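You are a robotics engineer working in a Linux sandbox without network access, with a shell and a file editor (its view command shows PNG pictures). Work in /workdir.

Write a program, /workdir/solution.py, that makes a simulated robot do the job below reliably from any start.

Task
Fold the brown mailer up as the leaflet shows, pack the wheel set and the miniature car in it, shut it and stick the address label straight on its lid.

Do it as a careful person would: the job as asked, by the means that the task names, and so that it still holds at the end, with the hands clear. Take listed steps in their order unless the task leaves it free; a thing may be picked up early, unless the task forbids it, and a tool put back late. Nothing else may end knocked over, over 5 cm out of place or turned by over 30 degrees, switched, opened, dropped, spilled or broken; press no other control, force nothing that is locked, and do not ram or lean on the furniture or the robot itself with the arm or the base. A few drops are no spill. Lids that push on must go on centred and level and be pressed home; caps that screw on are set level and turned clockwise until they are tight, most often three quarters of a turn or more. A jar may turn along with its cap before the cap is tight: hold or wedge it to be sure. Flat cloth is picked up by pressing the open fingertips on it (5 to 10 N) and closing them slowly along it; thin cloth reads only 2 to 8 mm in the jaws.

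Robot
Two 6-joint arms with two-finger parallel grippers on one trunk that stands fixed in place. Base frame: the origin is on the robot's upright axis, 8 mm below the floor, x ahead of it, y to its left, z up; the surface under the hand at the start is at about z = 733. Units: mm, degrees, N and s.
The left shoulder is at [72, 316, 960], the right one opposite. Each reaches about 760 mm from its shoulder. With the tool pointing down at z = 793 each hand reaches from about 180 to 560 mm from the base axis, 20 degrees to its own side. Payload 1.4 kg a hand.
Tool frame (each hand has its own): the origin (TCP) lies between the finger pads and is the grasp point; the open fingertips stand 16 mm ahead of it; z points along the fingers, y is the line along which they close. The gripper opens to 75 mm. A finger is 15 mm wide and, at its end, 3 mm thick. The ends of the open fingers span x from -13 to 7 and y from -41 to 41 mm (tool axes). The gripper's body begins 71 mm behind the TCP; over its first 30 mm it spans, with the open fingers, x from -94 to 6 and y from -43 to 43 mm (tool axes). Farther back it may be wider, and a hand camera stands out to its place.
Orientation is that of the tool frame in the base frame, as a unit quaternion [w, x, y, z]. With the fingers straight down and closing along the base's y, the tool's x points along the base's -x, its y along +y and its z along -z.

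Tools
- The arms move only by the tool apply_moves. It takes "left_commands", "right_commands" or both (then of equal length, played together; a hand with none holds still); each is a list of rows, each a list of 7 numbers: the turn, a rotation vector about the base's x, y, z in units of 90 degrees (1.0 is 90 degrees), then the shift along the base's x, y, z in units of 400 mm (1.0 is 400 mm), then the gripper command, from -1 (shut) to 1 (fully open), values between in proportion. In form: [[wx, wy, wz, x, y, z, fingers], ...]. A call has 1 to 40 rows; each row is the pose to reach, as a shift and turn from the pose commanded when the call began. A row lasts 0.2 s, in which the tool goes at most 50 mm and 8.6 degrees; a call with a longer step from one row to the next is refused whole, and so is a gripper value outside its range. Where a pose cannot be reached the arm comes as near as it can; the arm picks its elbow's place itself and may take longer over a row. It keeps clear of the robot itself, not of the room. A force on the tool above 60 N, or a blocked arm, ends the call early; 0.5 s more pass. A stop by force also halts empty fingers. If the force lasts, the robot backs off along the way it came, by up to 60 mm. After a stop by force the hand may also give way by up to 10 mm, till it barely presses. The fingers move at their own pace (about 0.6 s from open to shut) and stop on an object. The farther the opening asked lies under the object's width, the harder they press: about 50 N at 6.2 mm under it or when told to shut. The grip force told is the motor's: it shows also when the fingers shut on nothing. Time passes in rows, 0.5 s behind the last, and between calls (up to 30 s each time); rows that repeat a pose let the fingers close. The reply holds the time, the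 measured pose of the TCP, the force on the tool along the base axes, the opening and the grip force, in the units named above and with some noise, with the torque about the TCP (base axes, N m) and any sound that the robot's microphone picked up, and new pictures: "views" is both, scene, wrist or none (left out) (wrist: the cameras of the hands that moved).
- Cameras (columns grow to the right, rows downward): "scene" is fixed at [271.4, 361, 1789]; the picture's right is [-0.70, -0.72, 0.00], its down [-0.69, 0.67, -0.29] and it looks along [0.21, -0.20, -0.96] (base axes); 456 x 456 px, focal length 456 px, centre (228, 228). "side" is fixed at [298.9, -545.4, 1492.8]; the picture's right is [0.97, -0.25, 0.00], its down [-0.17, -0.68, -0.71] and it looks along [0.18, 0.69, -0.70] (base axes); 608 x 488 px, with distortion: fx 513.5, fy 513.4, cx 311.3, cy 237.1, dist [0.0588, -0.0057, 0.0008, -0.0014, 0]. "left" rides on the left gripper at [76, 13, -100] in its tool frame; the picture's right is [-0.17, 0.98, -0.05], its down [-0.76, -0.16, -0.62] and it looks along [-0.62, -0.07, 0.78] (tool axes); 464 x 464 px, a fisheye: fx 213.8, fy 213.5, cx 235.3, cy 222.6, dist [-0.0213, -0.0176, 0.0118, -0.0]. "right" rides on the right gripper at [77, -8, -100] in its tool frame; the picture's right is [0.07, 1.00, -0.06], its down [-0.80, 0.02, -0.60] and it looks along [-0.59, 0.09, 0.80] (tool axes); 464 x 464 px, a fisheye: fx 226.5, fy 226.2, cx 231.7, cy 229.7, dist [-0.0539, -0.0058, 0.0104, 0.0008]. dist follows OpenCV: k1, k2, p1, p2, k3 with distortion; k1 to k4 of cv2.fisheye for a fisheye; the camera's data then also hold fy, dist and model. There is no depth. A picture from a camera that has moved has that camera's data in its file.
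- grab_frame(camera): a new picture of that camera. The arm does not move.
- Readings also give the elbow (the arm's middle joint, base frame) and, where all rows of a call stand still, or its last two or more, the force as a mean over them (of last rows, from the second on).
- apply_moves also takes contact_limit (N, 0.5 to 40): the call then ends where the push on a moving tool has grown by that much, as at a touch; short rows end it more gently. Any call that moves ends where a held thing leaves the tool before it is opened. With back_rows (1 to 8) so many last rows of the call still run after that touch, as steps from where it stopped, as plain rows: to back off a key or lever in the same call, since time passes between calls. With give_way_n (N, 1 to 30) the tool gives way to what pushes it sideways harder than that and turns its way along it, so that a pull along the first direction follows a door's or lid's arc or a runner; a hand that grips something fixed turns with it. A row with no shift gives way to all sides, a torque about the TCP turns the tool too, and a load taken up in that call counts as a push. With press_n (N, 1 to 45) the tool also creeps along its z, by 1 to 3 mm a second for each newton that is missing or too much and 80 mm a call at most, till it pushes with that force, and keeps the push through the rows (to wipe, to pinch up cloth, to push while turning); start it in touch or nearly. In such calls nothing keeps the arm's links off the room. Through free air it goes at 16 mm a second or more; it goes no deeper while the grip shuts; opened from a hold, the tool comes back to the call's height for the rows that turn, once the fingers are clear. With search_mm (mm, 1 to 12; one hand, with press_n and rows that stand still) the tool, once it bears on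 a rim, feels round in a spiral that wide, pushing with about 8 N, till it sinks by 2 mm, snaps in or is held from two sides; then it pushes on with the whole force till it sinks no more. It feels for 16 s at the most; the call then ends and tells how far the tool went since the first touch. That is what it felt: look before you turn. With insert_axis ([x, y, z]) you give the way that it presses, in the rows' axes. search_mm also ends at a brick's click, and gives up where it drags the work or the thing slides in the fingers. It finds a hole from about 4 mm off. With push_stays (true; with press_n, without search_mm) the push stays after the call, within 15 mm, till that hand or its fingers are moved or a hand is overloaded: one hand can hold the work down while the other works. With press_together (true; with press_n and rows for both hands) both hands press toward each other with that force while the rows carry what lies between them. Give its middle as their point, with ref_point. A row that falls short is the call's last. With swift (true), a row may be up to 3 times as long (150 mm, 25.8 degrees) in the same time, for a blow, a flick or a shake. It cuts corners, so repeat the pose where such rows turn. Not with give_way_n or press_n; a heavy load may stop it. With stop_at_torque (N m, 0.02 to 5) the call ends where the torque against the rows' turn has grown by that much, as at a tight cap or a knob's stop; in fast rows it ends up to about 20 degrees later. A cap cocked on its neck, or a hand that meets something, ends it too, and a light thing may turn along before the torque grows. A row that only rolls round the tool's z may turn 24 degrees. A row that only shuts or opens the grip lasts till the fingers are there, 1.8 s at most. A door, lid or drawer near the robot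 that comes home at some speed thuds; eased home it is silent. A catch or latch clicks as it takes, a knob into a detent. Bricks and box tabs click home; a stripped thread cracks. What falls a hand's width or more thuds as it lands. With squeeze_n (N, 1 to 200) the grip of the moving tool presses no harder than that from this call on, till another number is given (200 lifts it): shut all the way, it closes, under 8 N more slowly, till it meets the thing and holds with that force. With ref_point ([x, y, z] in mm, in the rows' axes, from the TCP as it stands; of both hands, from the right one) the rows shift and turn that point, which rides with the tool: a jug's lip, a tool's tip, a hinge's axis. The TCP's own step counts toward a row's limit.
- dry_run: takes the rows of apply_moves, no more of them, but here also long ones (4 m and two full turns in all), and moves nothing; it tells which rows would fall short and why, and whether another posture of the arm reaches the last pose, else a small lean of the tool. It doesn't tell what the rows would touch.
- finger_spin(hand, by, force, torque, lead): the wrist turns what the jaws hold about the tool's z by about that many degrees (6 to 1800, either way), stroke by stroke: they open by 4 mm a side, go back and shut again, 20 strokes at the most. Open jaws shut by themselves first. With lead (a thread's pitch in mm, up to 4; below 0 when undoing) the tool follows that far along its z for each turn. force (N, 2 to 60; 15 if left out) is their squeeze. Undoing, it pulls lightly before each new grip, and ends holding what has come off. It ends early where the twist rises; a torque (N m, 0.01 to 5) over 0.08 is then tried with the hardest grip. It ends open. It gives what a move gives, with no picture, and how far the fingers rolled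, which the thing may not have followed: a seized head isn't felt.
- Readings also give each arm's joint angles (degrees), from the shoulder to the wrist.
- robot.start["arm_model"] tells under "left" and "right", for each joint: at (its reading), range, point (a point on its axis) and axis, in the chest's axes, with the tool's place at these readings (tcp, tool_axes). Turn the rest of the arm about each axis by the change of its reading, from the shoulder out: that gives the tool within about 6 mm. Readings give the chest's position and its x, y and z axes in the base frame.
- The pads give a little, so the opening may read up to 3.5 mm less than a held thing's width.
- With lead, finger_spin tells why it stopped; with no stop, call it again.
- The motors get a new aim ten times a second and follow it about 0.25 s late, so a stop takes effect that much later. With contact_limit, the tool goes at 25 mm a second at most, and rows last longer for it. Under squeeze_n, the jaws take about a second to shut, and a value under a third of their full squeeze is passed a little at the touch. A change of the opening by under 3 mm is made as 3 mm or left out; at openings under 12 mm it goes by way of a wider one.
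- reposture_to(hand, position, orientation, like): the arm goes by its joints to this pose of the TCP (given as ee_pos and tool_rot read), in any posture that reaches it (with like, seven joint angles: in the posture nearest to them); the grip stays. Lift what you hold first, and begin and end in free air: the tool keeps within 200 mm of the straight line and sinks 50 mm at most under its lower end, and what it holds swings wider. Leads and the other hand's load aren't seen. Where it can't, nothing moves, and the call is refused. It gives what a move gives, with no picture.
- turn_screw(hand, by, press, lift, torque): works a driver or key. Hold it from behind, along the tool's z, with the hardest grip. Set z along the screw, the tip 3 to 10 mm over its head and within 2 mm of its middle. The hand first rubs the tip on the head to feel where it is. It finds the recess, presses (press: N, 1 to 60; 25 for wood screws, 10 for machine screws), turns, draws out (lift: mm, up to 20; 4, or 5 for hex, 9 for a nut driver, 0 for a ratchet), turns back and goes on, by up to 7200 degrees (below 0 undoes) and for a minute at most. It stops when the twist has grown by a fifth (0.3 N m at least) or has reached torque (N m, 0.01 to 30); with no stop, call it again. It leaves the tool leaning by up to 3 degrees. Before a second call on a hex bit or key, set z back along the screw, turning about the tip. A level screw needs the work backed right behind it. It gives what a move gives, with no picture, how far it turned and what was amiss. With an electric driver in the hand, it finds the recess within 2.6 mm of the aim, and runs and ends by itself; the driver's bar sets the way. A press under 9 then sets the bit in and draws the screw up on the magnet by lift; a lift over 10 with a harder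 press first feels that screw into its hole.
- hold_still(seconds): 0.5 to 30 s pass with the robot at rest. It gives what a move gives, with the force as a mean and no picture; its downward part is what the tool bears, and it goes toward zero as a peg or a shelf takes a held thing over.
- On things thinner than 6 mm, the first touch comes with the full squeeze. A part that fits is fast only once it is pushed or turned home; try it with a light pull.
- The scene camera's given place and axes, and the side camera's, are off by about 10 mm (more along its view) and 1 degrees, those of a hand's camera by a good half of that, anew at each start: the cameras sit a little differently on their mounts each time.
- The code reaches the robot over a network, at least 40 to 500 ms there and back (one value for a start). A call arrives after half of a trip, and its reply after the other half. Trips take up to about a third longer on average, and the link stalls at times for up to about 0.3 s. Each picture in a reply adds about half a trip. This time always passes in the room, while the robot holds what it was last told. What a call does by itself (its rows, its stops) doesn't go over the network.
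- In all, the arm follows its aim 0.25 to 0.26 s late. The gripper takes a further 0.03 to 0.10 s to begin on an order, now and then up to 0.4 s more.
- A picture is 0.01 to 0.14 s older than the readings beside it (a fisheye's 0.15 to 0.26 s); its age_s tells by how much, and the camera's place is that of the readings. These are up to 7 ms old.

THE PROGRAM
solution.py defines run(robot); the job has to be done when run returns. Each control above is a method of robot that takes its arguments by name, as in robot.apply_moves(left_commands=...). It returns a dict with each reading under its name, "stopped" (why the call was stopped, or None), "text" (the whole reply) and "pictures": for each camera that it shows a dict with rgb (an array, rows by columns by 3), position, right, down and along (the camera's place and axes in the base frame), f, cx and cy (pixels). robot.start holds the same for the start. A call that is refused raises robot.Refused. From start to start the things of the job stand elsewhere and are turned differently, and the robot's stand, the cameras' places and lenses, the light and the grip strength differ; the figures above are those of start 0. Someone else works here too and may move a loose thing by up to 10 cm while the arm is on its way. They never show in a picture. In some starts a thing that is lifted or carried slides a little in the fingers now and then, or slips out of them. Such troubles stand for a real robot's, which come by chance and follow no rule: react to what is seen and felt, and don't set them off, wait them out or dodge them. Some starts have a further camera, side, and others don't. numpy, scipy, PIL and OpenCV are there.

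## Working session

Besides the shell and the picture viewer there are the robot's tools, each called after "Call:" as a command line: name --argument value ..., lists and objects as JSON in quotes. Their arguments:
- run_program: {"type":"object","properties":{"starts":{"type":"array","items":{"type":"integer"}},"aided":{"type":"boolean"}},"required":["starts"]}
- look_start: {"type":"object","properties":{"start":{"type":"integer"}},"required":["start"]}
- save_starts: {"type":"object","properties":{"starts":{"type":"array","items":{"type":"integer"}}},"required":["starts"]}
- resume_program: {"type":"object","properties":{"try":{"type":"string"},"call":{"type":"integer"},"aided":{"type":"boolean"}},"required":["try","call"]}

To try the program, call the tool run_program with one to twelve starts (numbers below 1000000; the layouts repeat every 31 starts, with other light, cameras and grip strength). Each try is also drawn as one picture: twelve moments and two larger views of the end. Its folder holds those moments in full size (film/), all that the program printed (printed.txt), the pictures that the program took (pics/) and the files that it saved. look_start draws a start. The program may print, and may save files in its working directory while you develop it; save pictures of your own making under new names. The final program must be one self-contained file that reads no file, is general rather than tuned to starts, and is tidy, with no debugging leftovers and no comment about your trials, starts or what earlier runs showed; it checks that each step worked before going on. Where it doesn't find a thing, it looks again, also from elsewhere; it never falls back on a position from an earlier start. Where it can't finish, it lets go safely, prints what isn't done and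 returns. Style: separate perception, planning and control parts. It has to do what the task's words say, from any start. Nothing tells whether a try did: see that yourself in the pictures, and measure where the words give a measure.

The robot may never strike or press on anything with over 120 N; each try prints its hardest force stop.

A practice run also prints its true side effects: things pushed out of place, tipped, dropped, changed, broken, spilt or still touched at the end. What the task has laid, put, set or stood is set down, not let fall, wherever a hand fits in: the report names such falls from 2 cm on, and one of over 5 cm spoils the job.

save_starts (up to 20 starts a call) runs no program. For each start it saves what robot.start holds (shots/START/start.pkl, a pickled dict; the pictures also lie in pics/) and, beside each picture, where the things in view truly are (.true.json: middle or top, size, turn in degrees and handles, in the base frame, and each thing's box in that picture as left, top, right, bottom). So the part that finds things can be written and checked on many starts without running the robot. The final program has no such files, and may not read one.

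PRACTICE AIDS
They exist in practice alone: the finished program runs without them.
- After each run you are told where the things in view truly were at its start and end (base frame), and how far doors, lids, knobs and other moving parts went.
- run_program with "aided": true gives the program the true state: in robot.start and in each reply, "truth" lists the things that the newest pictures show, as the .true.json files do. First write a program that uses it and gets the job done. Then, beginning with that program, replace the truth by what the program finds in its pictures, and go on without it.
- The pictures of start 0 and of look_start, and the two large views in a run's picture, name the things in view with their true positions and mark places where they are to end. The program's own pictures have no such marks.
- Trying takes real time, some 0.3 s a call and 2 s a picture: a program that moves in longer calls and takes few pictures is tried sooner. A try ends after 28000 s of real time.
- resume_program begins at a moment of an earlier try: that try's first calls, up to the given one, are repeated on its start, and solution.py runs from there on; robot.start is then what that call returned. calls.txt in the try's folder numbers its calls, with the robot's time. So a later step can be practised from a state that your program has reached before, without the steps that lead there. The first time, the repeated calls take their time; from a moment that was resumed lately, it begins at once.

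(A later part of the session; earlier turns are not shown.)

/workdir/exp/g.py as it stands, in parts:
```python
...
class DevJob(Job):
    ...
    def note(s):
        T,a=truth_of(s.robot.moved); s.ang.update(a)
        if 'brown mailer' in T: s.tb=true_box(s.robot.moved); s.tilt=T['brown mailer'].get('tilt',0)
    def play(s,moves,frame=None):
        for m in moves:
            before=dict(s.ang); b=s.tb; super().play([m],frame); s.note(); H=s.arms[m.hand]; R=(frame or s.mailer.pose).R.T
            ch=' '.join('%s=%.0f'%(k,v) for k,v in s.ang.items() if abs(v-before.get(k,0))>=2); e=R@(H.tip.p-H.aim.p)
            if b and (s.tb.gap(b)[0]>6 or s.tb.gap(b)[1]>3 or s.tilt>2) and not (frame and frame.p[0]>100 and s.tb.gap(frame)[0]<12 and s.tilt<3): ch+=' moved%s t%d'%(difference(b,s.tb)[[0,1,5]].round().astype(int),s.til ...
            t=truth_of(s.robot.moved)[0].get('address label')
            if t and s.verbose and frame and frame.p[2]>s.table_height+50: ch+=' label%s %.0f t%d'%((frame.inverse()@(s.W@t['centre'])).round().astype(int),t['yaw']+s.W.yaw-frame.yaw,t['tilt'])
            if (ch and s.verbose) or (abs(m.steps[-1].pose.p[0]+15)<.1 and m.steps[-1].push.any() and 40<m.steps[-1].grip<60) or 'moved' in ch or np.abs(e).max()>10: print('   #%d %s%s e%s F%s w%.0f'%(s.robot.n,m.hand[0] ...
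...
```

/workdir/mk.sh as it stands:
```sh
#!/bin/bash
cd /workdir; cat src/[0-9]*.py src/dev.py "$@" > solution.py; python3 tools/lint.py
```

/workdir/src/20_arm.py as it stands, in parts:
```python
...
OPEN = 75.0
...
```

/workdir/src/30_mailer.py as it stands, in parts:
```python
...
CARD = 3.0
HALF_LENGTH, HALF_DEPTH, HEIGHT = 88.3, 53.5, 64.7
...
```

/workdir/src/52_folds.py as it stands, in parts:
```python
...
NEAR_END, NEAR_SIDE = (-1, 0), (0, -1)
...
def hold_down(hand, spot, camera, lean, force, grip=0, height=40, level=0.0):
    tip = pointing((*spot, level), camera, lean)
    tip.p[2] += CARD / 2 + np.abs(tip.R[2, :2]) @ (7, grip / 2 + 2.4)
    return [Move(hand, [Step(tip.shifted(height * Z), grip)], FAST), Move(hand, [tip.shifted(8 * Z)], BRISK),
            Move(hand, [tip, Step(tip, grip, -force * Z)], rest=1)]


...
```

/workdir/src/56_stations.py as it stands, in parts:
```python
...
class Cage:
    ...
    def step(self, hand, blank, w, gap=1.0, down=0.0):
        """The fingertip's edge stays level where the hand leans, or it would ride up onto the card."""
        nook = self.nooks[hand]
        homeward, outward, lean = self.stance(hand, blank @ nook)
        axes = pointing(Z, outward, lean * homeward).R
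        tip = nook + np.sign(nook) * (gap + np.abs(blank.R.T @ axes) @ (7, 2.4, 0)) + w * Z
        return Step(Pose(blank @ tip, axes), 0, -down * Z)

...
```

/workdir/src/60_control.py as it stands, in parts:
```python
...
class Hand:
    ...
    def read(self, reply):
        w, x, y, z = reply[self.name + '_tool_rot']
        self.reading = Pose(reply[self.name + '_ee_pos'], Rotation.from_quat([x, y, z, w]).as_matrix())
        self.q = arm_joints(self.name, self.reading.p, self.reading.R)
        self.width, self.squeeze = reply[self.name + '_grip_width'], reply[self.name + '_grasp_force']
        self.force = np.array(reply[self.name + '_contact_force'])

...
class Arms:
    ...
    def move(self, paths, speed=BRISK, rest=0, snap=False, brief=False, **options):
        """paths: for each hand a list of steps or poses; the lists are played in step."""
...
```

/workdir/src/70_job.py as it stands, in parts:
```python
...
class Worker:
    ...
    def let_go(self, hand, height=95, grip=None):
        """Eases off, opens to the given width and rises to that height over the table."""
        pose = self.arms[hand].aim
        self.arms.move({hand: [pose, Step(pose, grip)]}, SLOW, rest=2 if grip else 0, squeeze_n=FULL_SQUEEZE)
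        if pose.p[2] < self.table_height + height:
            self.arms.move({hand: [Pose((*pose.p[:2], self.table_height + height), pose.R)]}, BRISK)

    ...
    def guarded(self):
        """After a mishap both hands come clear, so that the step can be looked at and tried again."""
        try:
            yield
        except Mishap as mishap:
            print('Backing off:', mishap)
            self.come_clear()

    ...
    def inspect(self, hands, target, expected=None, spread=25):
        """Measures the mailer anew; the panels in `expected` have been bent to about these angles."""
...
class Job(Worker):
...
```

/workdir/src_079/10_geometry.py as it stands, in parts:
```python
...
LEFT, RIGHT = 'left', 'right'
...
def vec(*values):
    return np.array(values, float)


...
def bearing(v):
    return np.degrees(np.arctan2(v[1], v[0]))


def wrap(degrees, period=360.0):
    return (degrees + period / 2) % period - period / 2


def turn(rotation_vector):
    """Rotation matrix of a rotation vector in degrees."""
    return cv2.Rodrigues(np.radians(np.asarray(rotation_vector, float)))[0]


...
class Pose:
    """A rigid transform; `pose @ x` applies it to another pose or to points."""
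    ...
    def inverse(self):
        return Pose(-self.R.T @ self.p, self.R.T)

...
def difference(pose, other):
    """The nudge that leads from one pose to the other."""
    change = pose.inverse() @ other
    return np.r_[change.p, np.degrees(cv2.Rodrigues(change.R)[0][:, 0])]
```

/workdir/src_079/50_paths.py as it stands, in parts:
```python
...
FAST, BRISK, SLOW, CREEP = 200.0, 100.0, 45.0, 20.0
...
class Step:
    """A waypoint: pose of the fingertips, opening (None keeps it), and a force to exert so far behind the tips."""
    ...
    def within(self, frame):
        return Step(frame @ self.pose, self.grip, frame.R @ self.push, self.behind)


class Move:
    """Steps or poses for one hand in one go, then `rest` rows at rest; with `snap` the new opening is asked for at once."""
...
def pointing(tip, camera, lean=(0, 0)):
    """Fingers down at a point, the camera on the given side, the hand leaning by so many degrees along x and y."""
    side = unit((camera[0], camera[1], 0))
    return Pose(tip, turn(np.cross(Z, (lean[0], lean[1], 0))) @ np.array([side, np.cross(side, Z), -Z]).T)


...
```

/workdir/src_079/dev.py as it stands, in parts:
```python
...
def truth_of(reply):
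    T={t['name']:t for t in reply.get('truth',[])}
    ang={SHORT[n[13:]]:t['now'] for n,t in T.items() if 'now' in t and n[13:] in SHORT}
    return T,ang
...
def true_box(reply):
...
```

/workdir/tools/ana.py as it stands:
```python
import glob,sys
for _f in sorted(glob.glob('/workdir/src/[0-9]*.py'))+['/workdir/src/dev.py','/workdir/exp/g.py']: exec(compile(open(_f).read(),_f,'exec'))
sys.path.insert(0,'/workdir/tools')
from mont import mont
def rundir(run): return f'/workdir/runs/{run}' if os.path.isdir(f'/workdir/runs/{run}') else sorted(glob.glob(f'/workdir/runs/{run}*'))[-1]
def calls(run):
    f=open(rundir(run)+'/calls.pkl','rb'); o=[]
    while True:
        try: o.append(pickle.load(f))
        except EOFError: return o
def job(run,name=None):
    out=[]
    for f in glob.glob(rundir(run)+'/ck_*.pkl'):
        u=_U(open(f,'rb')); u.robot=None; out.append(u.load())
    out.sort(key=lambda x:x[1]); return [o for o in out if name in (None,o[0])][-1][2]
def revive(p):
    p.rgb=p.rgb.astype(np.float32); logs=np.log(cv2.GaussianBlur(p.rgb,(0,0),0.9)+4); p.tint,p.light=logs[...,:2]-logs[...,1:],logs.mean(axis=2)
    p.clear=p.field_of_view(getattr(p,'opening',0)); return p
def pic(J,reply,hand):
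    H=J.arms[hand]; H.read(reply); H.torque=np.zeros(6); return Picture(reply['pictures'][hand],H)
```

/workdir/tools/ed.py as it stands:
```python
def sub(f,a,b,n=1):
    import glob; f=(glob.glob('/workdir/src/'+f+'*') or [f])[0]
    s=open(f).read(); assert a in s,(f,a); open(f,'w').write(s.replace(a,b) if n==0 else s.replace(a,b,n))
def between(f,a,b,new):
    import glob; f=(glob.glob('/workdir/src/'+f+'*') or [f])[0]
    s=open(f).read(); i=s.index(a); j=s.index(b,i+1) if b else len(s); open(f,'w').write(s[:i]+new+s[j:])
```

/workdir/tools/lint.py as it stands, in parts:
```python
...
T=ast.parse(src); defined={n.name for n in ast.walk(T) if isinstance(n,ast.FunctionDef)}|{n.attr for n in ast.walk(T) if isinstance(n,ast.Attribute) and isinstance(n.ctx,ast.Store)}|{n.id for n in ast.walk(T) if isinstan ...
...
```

```bash
cd /workdir && cat > tools/pr.py <<'EOF'
exec(open('/workdir/tools/ana.py').read())
for run in sys.argv[1:]:
  for d in sorted(glob.glob('runs/'+run+'*')):
    d=d[5:]
    try: C=calls(d); J=job(os.environ.get('JOB',d))
    except Exception as e: continue
    for n,(name,kw,r) in enumerate(C):
        if kw.get('squeeze_n')==9:
            h=LEFT if 'left_commands' in kw else RIGHT; s=''
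            for k in range(n-3,n+1+int(os.environ.get('X',0))):
                r=C[k][2]; H=J.arms[h]; H.read(r); H.torque*=0; box=J.W@true_box(r); t=box.inverse()@H.tip
                out=np.sign(t.p[1])*Y if abs(t.p[0])<100 else np.sign(t.p[0])*X
                y=t.R[:,1]*np.sign(t.R[:,1]@out)
                s+=' |%4.0f %4.1f r%5.1f w%.0f'%(t.p@out,t.p[2],np.degrees(np.arcsin(y[2])),H.width)
            a=truth_of(r)[1]; key='flap' if out[1]>0 else 'F' if out[1]<0 else h[0]+'T'
            print(d[-2:],n,key,s,'%.0f'%(a.get(key,-1)+(a.get(h[0]+'I',0) if key[1:]=='T' else 0)))
EOF
python3 tools/pr.py 090 092 | sort -k3,3 -s | cut -c1-130; X=1 JOB=092_start89 python3 tools/pr.py 093; sed -n 1,138p src/20_arm.py | grep -n "JOINT_\|STRENGTH" | head -12
```

```text
63 114 F  |  92  1.7 r -5.6 w69 |  78  3.1 r -7.1 w69 |  86 -7.5 r -0.3 w69 |  68 13.6 r 37.3 w66 44
73 112 F  |  86  6.0 r -5.8 w69 |  80  6.7 r -6.9 w69 |  86 -4.0 r -0.8 w69 |  69 19.2 r 38.0 w65 45
77 84 F  |  87  5.4 r -6.1 w69 |  79  5.7 r -6.4 w69 |  83 -8.7 r -1.0 w69 |  73 11.8 r 38.4 w61 41
77 96 F  |  88  5.4 r -5.9 w69 |  77  6.1 r -6.8 w69 |  81 -9.3 r -0.9 w69 |  71 10.0 r 36.8 w60 54
79 96 F  |  87  6.3 r -6.1 w69 |  79  6.8 r -6.7 w70 |  79 -7.0 r -1.7 w69 |  67 13.7 r 37.2 w66 44
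81 104 F  |  89  6.1 r -5.8 w69 |  81  8.2 r -6.9 w69 |  87 -2.4 r -0.2 w69 |  72 18.6 r 38.4 w65 44
82 105 F  |  87  6.1 r -6.0 w69 |  80  6.5 r -6.5 w70 |  84 -5.3 r -0.7 w69 |  73 15.2 r 38.9 w61 42
82 233 F  |   8 32.5 r -0.2 w9 |   8 32.3 r -0.5 w9 |   7 34.2 r -0.1 w9 |   9 32.3 r -0.4 w9 88
85 97 F  |  89  6.4 r -6.0 w69 |  81  6.8 r -6.2 w69 |  83 -4.8 r -0.9 w69 |  70 17.8 r 39.2 w64 45
86 107 F  |  88  6.1 r -6.2 w70 |  79  6.3 r -6.1 w70 |  81 -6.5 r -1.2 w70 |  67 16.2 r 38.3 w66 46
87 130 F  |  88  5.8 r -5.9 w70 |  85  5.3 r -5.7 w70 |  91 -3.7 r  0.0 w69 |  73 17.5 r 39.1 w63 43
89 106 F  |  90  5.6 r -6.2 w69 |  85  4.8 r -5.1 w69 |  91 -4.8 r -0.8 w69 |  67  5.3 r 31.6 w25 0
89 118 F  |  89  5.3 r -5.9 w70 |  86  5.3 r -5.0 w70 |  91 -5.6 r -0.8 w70 |  76  8.2 r  9.2 w45 0
89 133 F  |  89  5.5 r -5.9 w69 |  80  5.1 r -6.1 w69 |  85 -5.6 r -0.8 w69 |  59  4.3 r 33.1 w21 1
89 145 F  |  88  5.3 r -5.9 w69 |  81  5.7 r -6.5 w69 |  86 -5.7 r -0.7 w69 |  52 -0.7 r 32.2 w0 1
90 132 F  |  91  4.9 r -6.0 w69 |  88  4.5 r -4.5 w69 |  87 -9.8 r -0.7 w69 |  49 -3.9 r 33.9 w0 0
90 144 F  |  91  5.1 r -6.1 w69 |  82  5.4 r -6.3 w69 |  81 -9.3 r -1.9 w69 |  60  5.7 r 34.9 w38 8
90 161 F  |  88  4.8 r -6.0 w69 |  80  5.3 r -6.3 w70 |  80 -10.3 r -1.7 w69 |  67 13.4 r 36.4 w66 51
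63 101 flap  | 251  3.5 r -6.4 w62 | 246  3.1 r -5.6 w62 | 245 -2.9 r -2.1 w62 | 233 15.8 r 38.4 w57 45
73 99 flap  | 251  4.1 r -6.2 w62 | 244  4.4 r -6.0 w62 | 243 -6.5 r -2.3 w62 | 233 13.4 r 38.2 w58 46
77 71 flap  | 253  4.0 r -6.1 w62 | 247  3.9 r -5.4 w62 | 247 -4.2 r -2.2 w61 | 237 17.1 r 39.7 w53 43
79 83 flap  | 251  4.8 r -6.0 w62 | 245  4.6 r -5.7 w62 | 245 -3.7 r -1.6 w62 | 233 18.3 r 39.6 w57 45
81 91 flap  | 251  5.4 r -6.1 w62 | 246  5.2 r -5.9 w63 | 246 -3.9 r -1.6 w62 | 234 15.9 r 39.0 w57 45
82 92 flap  | 253  5.4 r -6.2 w62 | 250  5.1 r -5.5 w62 | 250 -2.3 r -2.0 w61 | 239 18.5 r 39.1 w53 42
85 84 flap  | 251  4.0 r -6.4 w62 | 244  3.9 r -6.1 w62 | 245 -3.0 r -2.2 w62 | 234 17.1 r 38.8 w58 46
86 94 flap  | 252  5.3 r -6.2 w62 | 247  5.2 r -5.9 w62 | 246 -2.5 r -1.5 w62 | 233 17.3 r 38.8 w57 45
87 105 flap  | 250  3.8 r -6.0 w62 | 249  3.3 r -4.9 w62 | 248 -4.4 r -2.4 w61 | 221  3.5 r 35.9 w12 0
87 117 flap  | 251  4.2 r -6.1 w62 | 247  3.9 r -5.5 w62 | 246 -4.2 r -2.5 w62 | 236 14.5 r 38.8 w56 44
89 93 flap  | 252  3.0 r -6.1 w62 | 244  3.6 r -6.7 w62 | 244 -4.9 r -2.2 w62 | 234 13.2 r 35.8 w58 42
89 119 flap  | 111 248.5 r -0.1 w0 | 114 248.5 r -0.1 w0 | 100 248.5 r -0.2 w0 | 473 250.3 r  0.3 w0 -1
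90 119 flap  | 252  4.7 r -6.1 w62 | 249  4.7 r -5.8 w62 | 249 -2.2 r -1.5 w61 | 237 17.1 r 39.7 w54 43
63 206 lT  | 188  5.3 r -5.9 w75 | 178  6.0 r -6.5 w75 | 178 -7.0 r -2.0 w75 | 163 17.3 r 37.7 w69 52
73 182 lT  | 187  6.4 r -6.1 w75 | 183  6.1 r -5.5 w75 | 184 -5.5 r -1.2 w74 | 170 16.2 r 38.2 w65 47
77 164 lT  | 184  5.9 r -6.0 w75 | 179  5.8 r -5.9 w75 | 181 -5.1 r -1.4 w75 | 165 20.5 r 38.9 w69 51
79 169 lT  | 188  6.8 r -5.9 w75 | 179  7.4 r -6.7 w75 | 181 -5.7 r -1.2 w75 | 166 17.5 r 38.6 w69 51
81 172 lT  | 186  6.5 r -6.1 w74 | 178  7.0 r -6.3 w75 | 181 -5.3 r -1.3 w75 | 167 17.8 r 38.4 w69 50
82 175 lT  | 186  7.5 r -6.3 w74 | 179  7.7 r -6.4 w75 | 181 -3.6 r -1.3 w75 | 168 18.8 r 39.2 w68 50
85 165 lT  | 187  5.6 r -6.1 w75 | 179  5.8 r -6.5 w75 | 183 -3.0 r -1.1 w75 | 167 20.4 r 38.8 w69 51
86 175 lT  | 186  6.9 r -6.2 w75 | 179  7.2 r -6.4 w75 | 179 -6.1 r -1.8 w75 | 165 16.7 r 37.7 w69 50
87 198 lT  | 187  5.8 r -6.1 w74 | 184  5.5 r -6.0 w75 | 186 -4.7 r -1.0 w74 | 171 17.0 r 39.3 w65 48
90 229 lT  | 189  6.2 r -5.9 w75 | 179  6.5 r -6.5 w75 | 181 -3.4 r -1.5 w75 | 166 19.8 r 38.8 w69 51
63 274 rT  | 187  2.7 r -6.2 w75 | 180  2.5 r -6.0 w75 | 182 -4.0 r -1.6 w74 | 167 18.7 r 38.9 w67 49
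73 241 rT  | 189  6.0 r -6.0 w74 | 179  6.1 r -6.6 w75 | 182 -3.4 r -1.3 w74 | 167 20.0 r 39.1 w69 51
77 229 rT  | 187  5.8 r -6.1 w75 | 178  8.3 r -7.2 w75 | 184 -7.5 r -0.8 w75 | 175 17.1 r 41.1 w57 44
79 239 rT  | 187  6.5 r -6.2 w75 | 180  7.4 r -6.4 w75 | 180 -6.9 r -1.6 w75 | 167 15.6 r 38.0 w65 48
81 239 rT  | 190  7.2 r -5.9 w75 | 180  7.8 r -6.7 w75 | 187 -1.8 r -0.5 w75 | 170 21.5 r 39.7 w68 51
82 232 rT  | 187  7.1 r -6.1 w75 | 179  7.6 r -6.9 w75 | 184 -4.2 r -0.9 w74 | 183 25.9 r 43.0 w57 8
85 234 rT  | 189  6.2 r -5.8 w75 | 179  6.9 r -6.7 w75 | 182 -6.0 r -1.1 w75 | 170 16.4 r 39.3 w64 48
86 235 rT  | 188  6.8 r -6.1 w75 | 179  6.6 r -6.6 w75 | 182 -5.7 r -1.1 w75 | 170 20.0 r 40.0 w63 47
87 265 rT  | 187  6.2 r -6.3 w75 | 179  6.2 r -6.8 w75 | 183 -3.4 r -0.8 w75 | 168 19.4 r 38.9 w69 51
90 297 rT  | 190  5.0 r -5.9 w75 | 181  6.0 r -6.8 w75 | 182 -10.5 r -1.6 w75 | 172 13.1 r 37.6 w63 46
89 8 flap  | 249  3.4 r -5.9 w66 | 244  3.5 r -6.0 w66 | 241 -4.7 r -2.0 w66 | 242 -4.5 r -1.7 w66 | 232 13.3 r 32.2 w62 41
89 22 F  |  85  5.9 r -6.1 w74 |  78  5.7 r -6.7 w74 |  83 -4.8 r -0.6 w74 |  84 -5.0 r -0.3 w73 |  63  7.6 r 30.1 w34 1
89 35 F  |  88  5.5 r -6.1 w74 |  79  5.9 r -6.1 w74 |  84 -5.2 r -0.6 w74 |  85 -5.4 r -0.2 w72 |  59  5.3 r 29.4 w23 1
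89 53 F  |  86  5.6 r -6.2 w74 |  81  5.4 r -5.6 w74 |  86 -5.7 r -0.6 w74 |  86 -5.8 r -0.2 w70 |  65  6.7 r 30.0 w31 1
89 71 F  |  86  5.7 r -6.3 w74 |  83  5.1 r -4.9 w74 |  89 -6.2 r -0.6 w74 |  88 -6.7 r -0.2 w67 |  63  4.3 r 30.1 w22 1
9:JOINT_RANGE = np.array([[-148, 173], [-88, 118], [2, 175], [-88, 88], [2, 178], [-118, 118]], float)
10:STRETCHED_ELBOW, JOINT_RESERVE = 28.0, 4.0
11:JOINT_STIFFNESS = np.radians([78, 75, 78, 11, 10.5, 10])
12:LASTING_STRENGTH, BRIEF_STRENGTH = vec(15, 15, 15, 5.6, 5.4, 5), vec(18, 18, 18, 5.6, 5.4, 5)
14:JOINT_GIVE = vec(0.07, 0.06, 0.06, 0.33, 0.33, 0.33)
15:JOINT_FRICTION = vec(0.12, 0.22, 0.25, 0.21, 0.2, 0.15)
64:    return np.concatenate([q - JOINT_RANGE[:, 0], JOINT_RANGE[:, 1] - q, q[..., 2:3] - STRETCHED_ELBOW, gap[..., None] / 3], axis=-1)
126:        if self.reserves(tip).min() >= JOINT_RESERVE:
130:            return np.r_[lean, 8 * np.minimum(self.reserves(Pose(tip.p, turn(lean) @ tip.R)) - JOINT_RESERVE, 0)]
```

```bash
cd /workdir && grep -n "behind" src/[0-9]*.py | grep -v "^src/52.*behind = \|(behind" | cut -c1-170; sed -n 36,138p src/20_arm.py
```

```text
src/40_camera.py:85:        """How surely each pixel shows card, and how surely it shows what lies behind; a gripper is neither."""
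src/42_fit.py:56:        before, behind = (cv2.blur(across(image, offsets), (7, 1)) for image in (card, ground))
src/42_fit.py:57:        contrast = before[:, 3:-13] + behind[:, 13:-3]
src/44_track.py:8:    """A picture with what it shows of card, of the ground behind it, and of edges."""
src/50_paths.py:12:    """A waypoint: pose of the fingertips, opening (None keeps it), and a force to exert so far behind the tips."""
src/50_paths.py:14:    def __init__(self, pose, grip=None, push=(0, 0, 0), behind=0.0):
src/50_paths.py:15:        self.pose, self.grip, self.push, self.behind = pose, grip, np.array(push, float), behind
src/50_paths.py:19:                    self.push + share * (other.push - self.push), max(self.behind, other.behind))
src/50_paths.py:22:        return Step(frame @ self.pose, self.grip, frame.R @ self.push, self.behind)
src/52_folds.py:141:                    -push * spring(57, angle, radius) * behind)
src/52_folds.py:172:    return Step(step.pose, max(span, 8.2), -force * Z, behind=74)
src/52_folds.py:278:    """Astride the flap's crease the left hand bends the flap down; then it lowers the lid till the flap is behind the front wall."""
src/54_goods.py:70:    behind = np.max((good.pose.p - good.footprint()) @ way)
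src/56_stations.py:33:            torques = push_torques(hand, q, step.pose @ (0, 0, -step.behind), step.push)
src/60_control.py:63:        torque = push_torques(self.name, q, step.pose @ (0, 0, -step.behind), step.push)
src/60_control.py:88:            self[name].step = Step(last.pose, paths[name][0].grip, last.push, last.behind)
src/60_control.py:153:                    goal[name] = Step(step.pose, now[name].grip if step.grip is None else step.grip, step.push, step.behind)
src/70_job.py:279:        """Where on the table the mailer or a hand will pass, or a good would be out of reach behind the lid."""


def arm_joints(hand, p, R):
    """Joint angles for a pose of the TCP, or for arrays of poses; an elbow angle under its range means too far."""
    s = SIDE[hand]
    x, y, z = np.moveaxis(p - R @ WRIST_TO_TCP - arm_foot(hand), -1, 0)
    yaw = np.arctan2(y, x)
    aside = np.cos(yaw)[..., None] * R[..., 1, :] - np.sin(yaw)[..., None] * R[..., 0, :]
    pitch = np.arctan2(np.cos(yaw) * R[..., 0, 2] + np.sin(yaw) * R[..., 1, 2], R[..., 2, 2]) % (2 * np.pi)
    out = np.hypot(x, y) - SHOULDER_OFFSET - WRIST * np.sin(pitch)
    up = z - WRIST * np.cos(pitch)
    fore = np.hypot(FOREARM, FOREARM_OFFSET)
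    stretch = (out ** 2 + up ** 2 - UPPER_ARM ** 2 - fore ** 2) / (2 * UPPER_ARM * fore)
    bend = np.arccos(np.clip(stretch, -1, 1))
    shoulder = np.arctan2(out, up) - np.arctan2(fore * np.sin(bend), UPPER_ARM + fore * np.cos(bend))
    elbow = bend + np.arctan2(FOREARM_OFFSET, FOREARM) - np.maximum(stretch - 1, 0)
    return np.degrees(np.stack([-s * yaw, shoulder, elbow, pitch - shoulder - elbow,
                                np.pi / 2 + s * np.arcsin(np.clip(aside[..., 2], -1, 1)),
                                -s * np.arctan2(aside[..., 0], aside[..., 1])], axis=-1))


def reserves(hand, p, R, offsets=0.0):
    """Degrees that are left to each joint limit at a pose of the TCP; last, the gap to the robot's body in units of 3 mm."""
    q = arm_joints(hand, p, R) - offsets
    yaw, pitch, wrist = -SIDE[hand] * q[..., 0], q[..., 1:4].sum(axis=-1), p - R @ WRIST_TO_TCP
    forearm = wrist - WRIST * np.stack([sin(pitch) * cos(yaw), sin(pitch) * sin(yaw), cos(pitch)], axis=-1)
    balls = ((forearm, 56), (wrist, 39), (p + R @ vec(-44, 0, -74), 70), (p + R @ vec(84, 0, -137), 20))
    gap = np.min([box_distance(centre - middle, half) - radius for centre, radius in balls for middle, half in BODY], axis=0)
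    return np.concatenate([q - JOINT_RANGE[:, 0], JOINT_RANGE[:, 1] - q, q[..., 2:3] - STRETCHED_ELBOW, gap[..., None] / 3], axis=-1)


def gripper_hull(opening):
    """Outer points of the fingers and of the gripper's body, from the point between the fingertips, in tool axes."""
    half = opening / 2
    corners = [(7, half + 2.4, 0), (-7, half + 2.4, 0), (-26, half + 7, 20), (7, half + 13, 40), (-46, half + 13, 40),
               (-70, half + 15, 55), (7, 32, 70), (-100, 30, 65), (7, 62, 78), (-44, 66, 75), (-95, 62, 78), (7, 62, 102),
               (-18, 62, 90), (-44, 62, 102), (-70, 62, 90), (-95, 62, 102), (-12, 32, 200), (-76, 32, 200)]
    return np.array([(x, side * y, -back) for x, y, back in corners for side in (-1, 1)], float)


def gravity_torques(hand, q):
    """Rough torque of the arm's own weight at each joint, N m."""
    tcp, points, axes = arm_chain(hand, q)
    centres = np.vstack([(points[1:4] + points[2:5]) / 2, points[4] + 20 * tcp.R[:, 2], points[4] + 85 * tcp.R[:, 2]])
    weights = vec(1.3, 1.0, 0.45, 0.4, 0.55) * 9.81e-3
    carried = np.arange(1, 6)[None, :] >= np.arange(6)[:, None]
    levers = ((centres[None] - points[:, None]) * (carried * weights)[..., None]).sum(axis=1)
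    return levers[:, 0] * axes[:, 1] - levers[:, 1] * axes[:, 0]


def push_torques(hand, q, point, force):
    """Torque of each joint, N m, for a force on a point of the tool."""
    _, points, axes = arm_chain(hand, q)
    return np.cross(axes, point - points) @ force / 1000


class ArmErrors:
    """How an arm and its camera truly stand, against what its motors read."""

    OFFSET, SAG, PLAY, FOOT, LEAN, EYE = (slice(a, b) for a, b in ((0, 6), (6, 12), (12, 18), (18, 21), (21, 23), (23, 29)))
    TYPICAL = np.r_[np.zeros(6), 0, 0.05, 0.05, 0.25, 0.1, 0, 0.13, 0.0, 0.0, 0.05, 0.07, 0.09,
                    np.zeros(4), -0.5, np.zeros(6)]
    SPREAD = np.r_[0.7, 0.7, 0.7, 2.5, 2.5, 2.5, 1e-3, 0.04, 0.06, 0.3, 0.4, 1e-3, np.full(6, 0.06),
                   5, 4, 3, 0.25, 0.3, 3.5, 3.5, 8, 0.35, 0.35, 0.35]

    def __init__(self, hand, values=None):
        self.hand = hand
        self.values = self.TYPICAL.copy() if values is None else values
        lean = turn(np.r_[self.values[self.LEAN], 0])
        self.foot = Pose(arm_foot(hand) - lean @ arm_foot(hand) + self.values[self.FOOT], lean)
        self.eye = Pose(self.values[self.EYE][:3], turn(self.values[self.EYE][3:]))

    def joint_errors(self, load, heading):
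        return self.values[self.OFFSET] + self.values[self.SAG] * load - self.values[self.PLAY] * heading

    def true_tcp(self, q, heading, load=None):
        """True pose of the TCP at read joint angles; heading is the way each joint last moved."""
        load = gravity_torques(self.hand, q) if load is None else load
        return self.foot @ arm_chain(self.hand, q + self.joint_errors(load, heading))[0]

    def true_joints(self, tip):
        tcp = self.foot.inverse() @ tip @ Pose(-TCP_TO_TIP)
        return arm_joints(self.hand, tcp.p, tcp.R)

    def reserves(self, tip):
        tcp = self.foot.inverse() @ tip @ Pose(-TCP_TO_TIP)
        return reserves(self.hand, tcp.p, tcp.R, self.values[self.OFFSET])

    def within_reach(self, tip):
        """The pose itself, or turned about the fingertips as little as the joints and the body ask for."""
        if self.reserves(tip).min() >= JOINT_RESERVE:
            return tip

        def misfit(lean):
            return np.r_[lean, 8 * np.minimum(self.reserves(Pose(tip.p, turn(lean) @ tip.R)) - JOINT_RESERVE, 0)]

        outward = np.cross(unit((tip.p - arm_foot(self.hand)) * (1, 1, 0)), Z)
        first = next((lean for lean in range(2, 70, 4)
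                      if self.true_joints(Pose(tip.p, turn(lean * outward) @ tip.R))[2] > STRETCHED_ELBOW), 0)
        leaning = Pose(tip.p, turn(least_squares(misfit, first * outward, max_nfev=15).x) @ tip.R)
        if self.reserves(leaning)[:-1].min() < 1:
            raise Mishap('the %s hand cannot reach %s' % (self.hand, tip.p.round()))
        return leaning
```

```bash
cd /workdir && cat > /tmp/e.py <<'EOF'
exec(open('tools/ed.py').read())
sub('50_','and a force to exert so far behind the tips.','and a force to exert with a point of the hand.')
sub('50_','push=(0, 0, 0), behind=0.0):','push=(0, 0, 0), contact=(0, 0, 0)):')
sub('50_','self.push, self.behind = pose, grip, np.array(push, float), behind','self.push, self.contact = pose, grip, vec(*push), vec(*contact)')
sub('50_','max(self.behind, other.behind))','self.contact + share * (other.contact - self.contact))')
sub('50_','self.push, self.behind)','self.push, self.contact)')
sub('52_','behind=74)','contact=-74 * Z)')
sub('56_','step.pose @ (0, 0, -step.behind)','step.pose @ step.contact')
sub('60_','step.pose @ (0, 0, -step.behind)','step.pose @ step.contact')
sub('60_','last.behind','last.contact'); sub('60_','step.behind','step.contact')
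sub('src/dev.py','p.behind','p.contact')
s=open('src/dev.py').read()
open('src/dev.py','w').write(s+"\nStep.contact=np.zeros(3)\n")
EOF
python3 /tmp/e.py; cat > exp/w.py <<'EOF'
LAST='prise_edges'
def trial(s,lean=-24,sq=9,off=0,force=30,u=-45,r0=2,inside=11,top=15):
    hand=RIGHT; crease,outward,width=vec(u,-HALF_DEPTH,0),-Y,63.1; span=width+inside
    def at(roll, grip, down=0.0, inward=0.0, out=0.0, up=0.0, o=0):
        rolled = turn(np.cross(outward, Z) * (roll - 2.3))
        axes = rolled @ pointing(Z, NEAR_END, (lean,0)).R
        tip = crease + (out + width - span) * outward + (CARD / 2 + up + 7 * abs(axes[2, 0])) * Z + rolled @ outward * span / 2
        return Step(Pose(tip, axes), grip, -inward * outward - down * Z, -o*axes.T@rolled@outward*span/2)
    s.inspect([hand],(0,-40,0)); out=''
    M=[Move(hand, [at(-4, span, out=7, up=90)], FAST), Move(hand, [at(-4, span, out=7, up=20)], BRISK),
            Move(hand, [at(-4, span, out=7, up=5), at(-4, span, 2, out=7, up=5)], rest=1),
            Move(hand, [at(-4, span, 1.5, 1.5, up=5)], CREEP, rest=1),
            Move(hand, [at(min(0,r0), span, 3, 2), at(r0, span, force, 3)], rest=1),
            Move(hand, [at(r0, 0, force)], rest=2, snap=True, squeeze_n=sq)]+[Move(hand,[at(r,0,force,o=o)],rest=1) for r,o in ((5,off/2),(9,off),(top,off))]
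    for i,m in enumerate(M):
        s.arms.move({hand:[st.within(s.mailer.pose) for st in m.steps]},**m.options); s.note(); H=s.arms[hand]; b=s.W@s.tb
        if i>3: t=b.inverse()@H.tip; out+=' |%s r%.0f y%.0f w%.0f F=%.0f'%(t.p.round().astype(int),np.degrees(np.arcsin(t.R[2,1]*np.sign(-t.R[1,1]))),wrap(bearing(t.R[:,1])-90,180),H.width,s.ang['F'])
    print(lean,sq,off,force,u,r0,inside,out,'mv',difference(s.mailer.pose,b)[:2].round())
    s.arms.move({hand:[at(2,0,force).within(s.mailer.pose)]})
    s.arms.move({hand:[at(2,OPEN,5).within(b)]},snap=True,squeeze_n=200,rest=2)
    s.arms.move({hand:[at(2,OPEN,0,out=4,up=5).within(b),at(2,OPEN,0,out=8,up=90).within(b)]})
    if abs(difference(s.stations['long walls'],b)[1])>10:
        h=hold_down(RIGHT,(0,0),NEAR_END,(-10,0),12); Job.play(s,h,b); g=s.stations['long walls']
        s.arms.move({hand:[h[-1].steps[-1].within(Pose(g.p,b.R))]},rest=2); s.let_go(hand)
def prise_edges(s):
    for k in (dict(),dict(off=1),dict(lean=-10),dict(lean=-10,off=1),dict(sq=14,off=1),dict(r0=-1,off=1),dict(force=20,off=1),dict(u=45,lean=-10,off=1)):
        with s.guarded(): trial(s,**k)
DevJob.prise_edges=prise_edges
EOF
./mk.sh exp/g.py exp/w.py
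```

```text
(no output)
```

Call:
resume_program --try "092_start89" --call 85 --aided true

```text
start 89: the program ran to its end; ended at 513 s after 149 calls; force stops 0; side effects: none; picture: runs/094_start89/film.png
truly, at the start (base frame, mm): brown mailer middle [339.0, 9.0, 732.0], turned -112.0 degrees; wheel set middle [541.0, 217.0, 739.0], turned 63.0 degrees; brown mailer inside top [343.0, 8.0, 733.0], turned -112.0 degrees; miniature car middle [354.0, 259.0, 741.0], turned 146.0 degrees; address label middle [435.0, -402.0, 806.0], turned -131.0 degrees; brown mailer right front ear middle [221.0, -60.0, 732.0], turned to -0.0 degrees (shut 90.0, open 0.0); brown mailer right outer wall middle [294.0, -102.0, 732.0], turned to -0.0 degrees (shut 90.0, open 0.0); brown mailer right wall top middle [281.0, -134.0, 732.0], turned to 0.0 degrees (shut 90.0, open 0.0); brown mailer left front ear middle [302.0, 141.0, 732.0], turned to -0.0 degrees (shut 90.0, open 0.0); brown mailer right inner wall middle [268.0, -166.0, 732.0], turned to 0.0 degrees (shut 90.0, open 0.0); brown mailer front wall middle [260.0, 41.0, 732.0], turned to 0.0 degrees (shut 90.0, open 0.0); brown mailer left outer wall middle [384.0, 121.0, 732.0], turned to -0.0 degrees (shut 90.0, open 0.0); brown mailer right back ear middle [376.0, -122.0, 732.0], turned to 0.0 degrees (shut 90.0, open 0.0); brown mailer left wall top middle [397.0, 153.0, 732.0], turned to 0.0 degrees (shut 90.0, open 0.0); brown mailer left inner wall middle [410.0, 185.0, 732.0], turned to 0.0 degrees (shut 90.0, open 0.0); brown mailer back wall middle [418.0, -22.0, 732.0], turned to -0.0 degrees (shut 90.0, open 0.0)
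truly, at the end (base frame, mm): brown mailer middle [419.0, 50.0, 732.0], turned -5.0 degrees; wheel set middle [592.0, 313.0, 739.0], turned 1.0 degrees; brown mailer inside top [420.0, 54.0, 734.0], turned -5.0 degrees; miniature car middle [495.0, 375.0, 741.0], turned -171.0 degrees; address label middle [435.0, -402.0, 806.0], turned -131.0 degrees; brown mailer front wall middle [411.0, -34.0, 732.0], turned to 0.3 degrees (shut 90.0, open 0.0); brown mailer back wall middle [427.0, 135.0, 732.0], turned to -0.0 degrees (shut 90.0, open 0.0); brown mailer left outer wall middle [300.0, 61.0, 732.0], turned to 0.0 degrees (shut 90.0, open 0.0); brown mailer left front ear middle [303.0, -23.0, 732.0], turned to 0.0 degrees (shut 90.0, open 0.0); brown mailer right outer wall middle [539.0, 39.0, 732.0], turned to 0.0 degrees (shut 90.0, open 0.0); brown mailer right front ear middle [519.0, -43.0, 732.0], turned to 0.1 degrees (shut 90.0, open 0.0); brown mailer left back ear middle [319.0, 144.0, 732.0], turned to 0.0 degrees (shut 90.0, open 0.0); brown mailer left wall top middle [265.0, 65.0, 732.0], turned to 0.0 degrees (shut 90.0, open 0.0); brown mailer right back ear middle [535.0, 123.0, 732.0], turned to 0.1 degrees (shut 90.0, open 0.0); brown mailer right wall top middle [574.0, 35.0, 732.0], turned to 0.1 degrees (shut 90.0, open 0.0); brown mailer lid middle [435.0, 218.0, 732.0], turned to -0.0 degrees (shut 90.0, open 0.0)
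truly, parts that move: brown mailer right front ear turns from 90 (shut) to 0 (open) degrees: -0 at the start, -0 to 0.1 on the way, 0.1 at the end; brown mailer right outer wall turns from 90 (shut) to 0 (open) degrees: -0 at the start, -0 to 0.2 on the way, 0 at the end; brown mailer right wall top turns from 90 (shut) to 0 (open) degrees: 0 at the start, 0 to 0.1 on the way, 0.1 at the end; brown mailer left front ear turns from 90 (shut) to 0 (open) degrees: -0 at the start, -0 to -0 on the way, 0 at the end; brown mailer right inner wall turns from 90 (shut) to 0 (open) degrees: 0 at the start, 0 to 0 on the way, 0 at the end; brown mailer front wall turns from 90 (shut) to 0 (open) degrees: 0 at the start, 0 to 15.2 on the way, 0.3 at the end; brown mailer left outer wall turns from 90 (shut) to 0 (open) degrees: -0 at the start, -0 to -0 on the way, 0 at the end; brown mailer right back ear turns from 90 (shut) to 0 (open) degrees: 0 at the start, 0 to 0.1 on the way, 0.1 at the end
```

```bash
cd /workdir && sed 's/  */ /g; s/\[ /[/g' runs/094*/out.txt | cut -c1-250
```

```text
resumed slide_blank 092_start89 0.00
#87 right hand out of reach (row 2: meet the other arm; short by 15.0 mm and 4.0 degrees)
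Backing off: right hand out of reach, approached as far as the arm can: row 1 (row 1: the arm would meet the other arm; short by 19.0
-24 9 1 30 -45 2 11 |[-47 -81 1] r-1 y1 w75 F=0 |[-46 -81 1] r-1 y1 w74 F=-0 |[-46 -82 3] r1 y1 w74 F=2 |[-46 -81 6] r6 y1 w74 F=8 |[-47 -80 9] r11 y1 w73 F=14 mv [-1. 4.]
-10 9 0 30 -45 2 11 |[-45 -81 0] r-2 y0 w74 F=0 |[-46 -81 0] r-1 y0 w73 F=0 |[-45 -81 0] r-1 y0 w72 F=1 |[-45 -81 2] r2 y0 w71 F=3 |[-45 -82 5] r6 y-0 w70 F=8 mv [2. 22.]
-10 9 1 30 -45 2 11 |[-45 -83 0] r-2 y1 w74 F=0 |[-46 -82 0] r-2 y0 w71 F=0 |[-46 -82 1] r1 y0 w71 F=3 |[-45 -81 4] r5 y0 w70 F=8 |[-46 -81 8] r11 y0 w70 F=14 mv [-1. 4.]
-24 14 1 30 -45 2 11 |[-48 -82 1] r-1 y1 w74 F=0 |[-47 -83 1] r-1 y1 w73 F=-0 |[-47 -82 2] r0 y1 w73 F=2 |[-47 -82 6] r5 y1 w72 F=7 |[-48 -81 9] r11 y1 w72 F=14 mv [1. 7.]
-24 9 1 30 -45 -1 11 |[-48 -82 1] r-2 y2 w74 F=0 |[-47 -85 1] r-2 y1 w69 F=0 |[-48 -84 3] r2 y1 w68 F=3 |[-48 -84 6] r7 y1 w68 F=8 |[-49 -84 10] r13 y1 w65 F=15 mv [0. 3.]
-24 9 1 20 -45 2 11 |[-44 -82 5] r-2 y1 w74 F=0 |[-44 -82 5] r-2 y1 w67 F=0 |[-44 -82 7] r1 y1 w67 F=3 |[-44 -82 9] r6 y0 w66 F=8 |[-44 -81 13] r11 y1 w66 F=14 mv [0. 7.]
-10 9 1 30 45 2 11 |[42 -83 0] r-1 y0 w74 F=0 |[42 -81 0] r-2 y-0 w71 F=0 |[42 -81 2] r1 y-0 w71 F=3 |[42 -81 5] r6 y0 w71 F=8 |[41 -81 8] r11 y-0 w71 F=15 mv [1. 5.]
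== checkpoint prise_edges call 234 t=513
```

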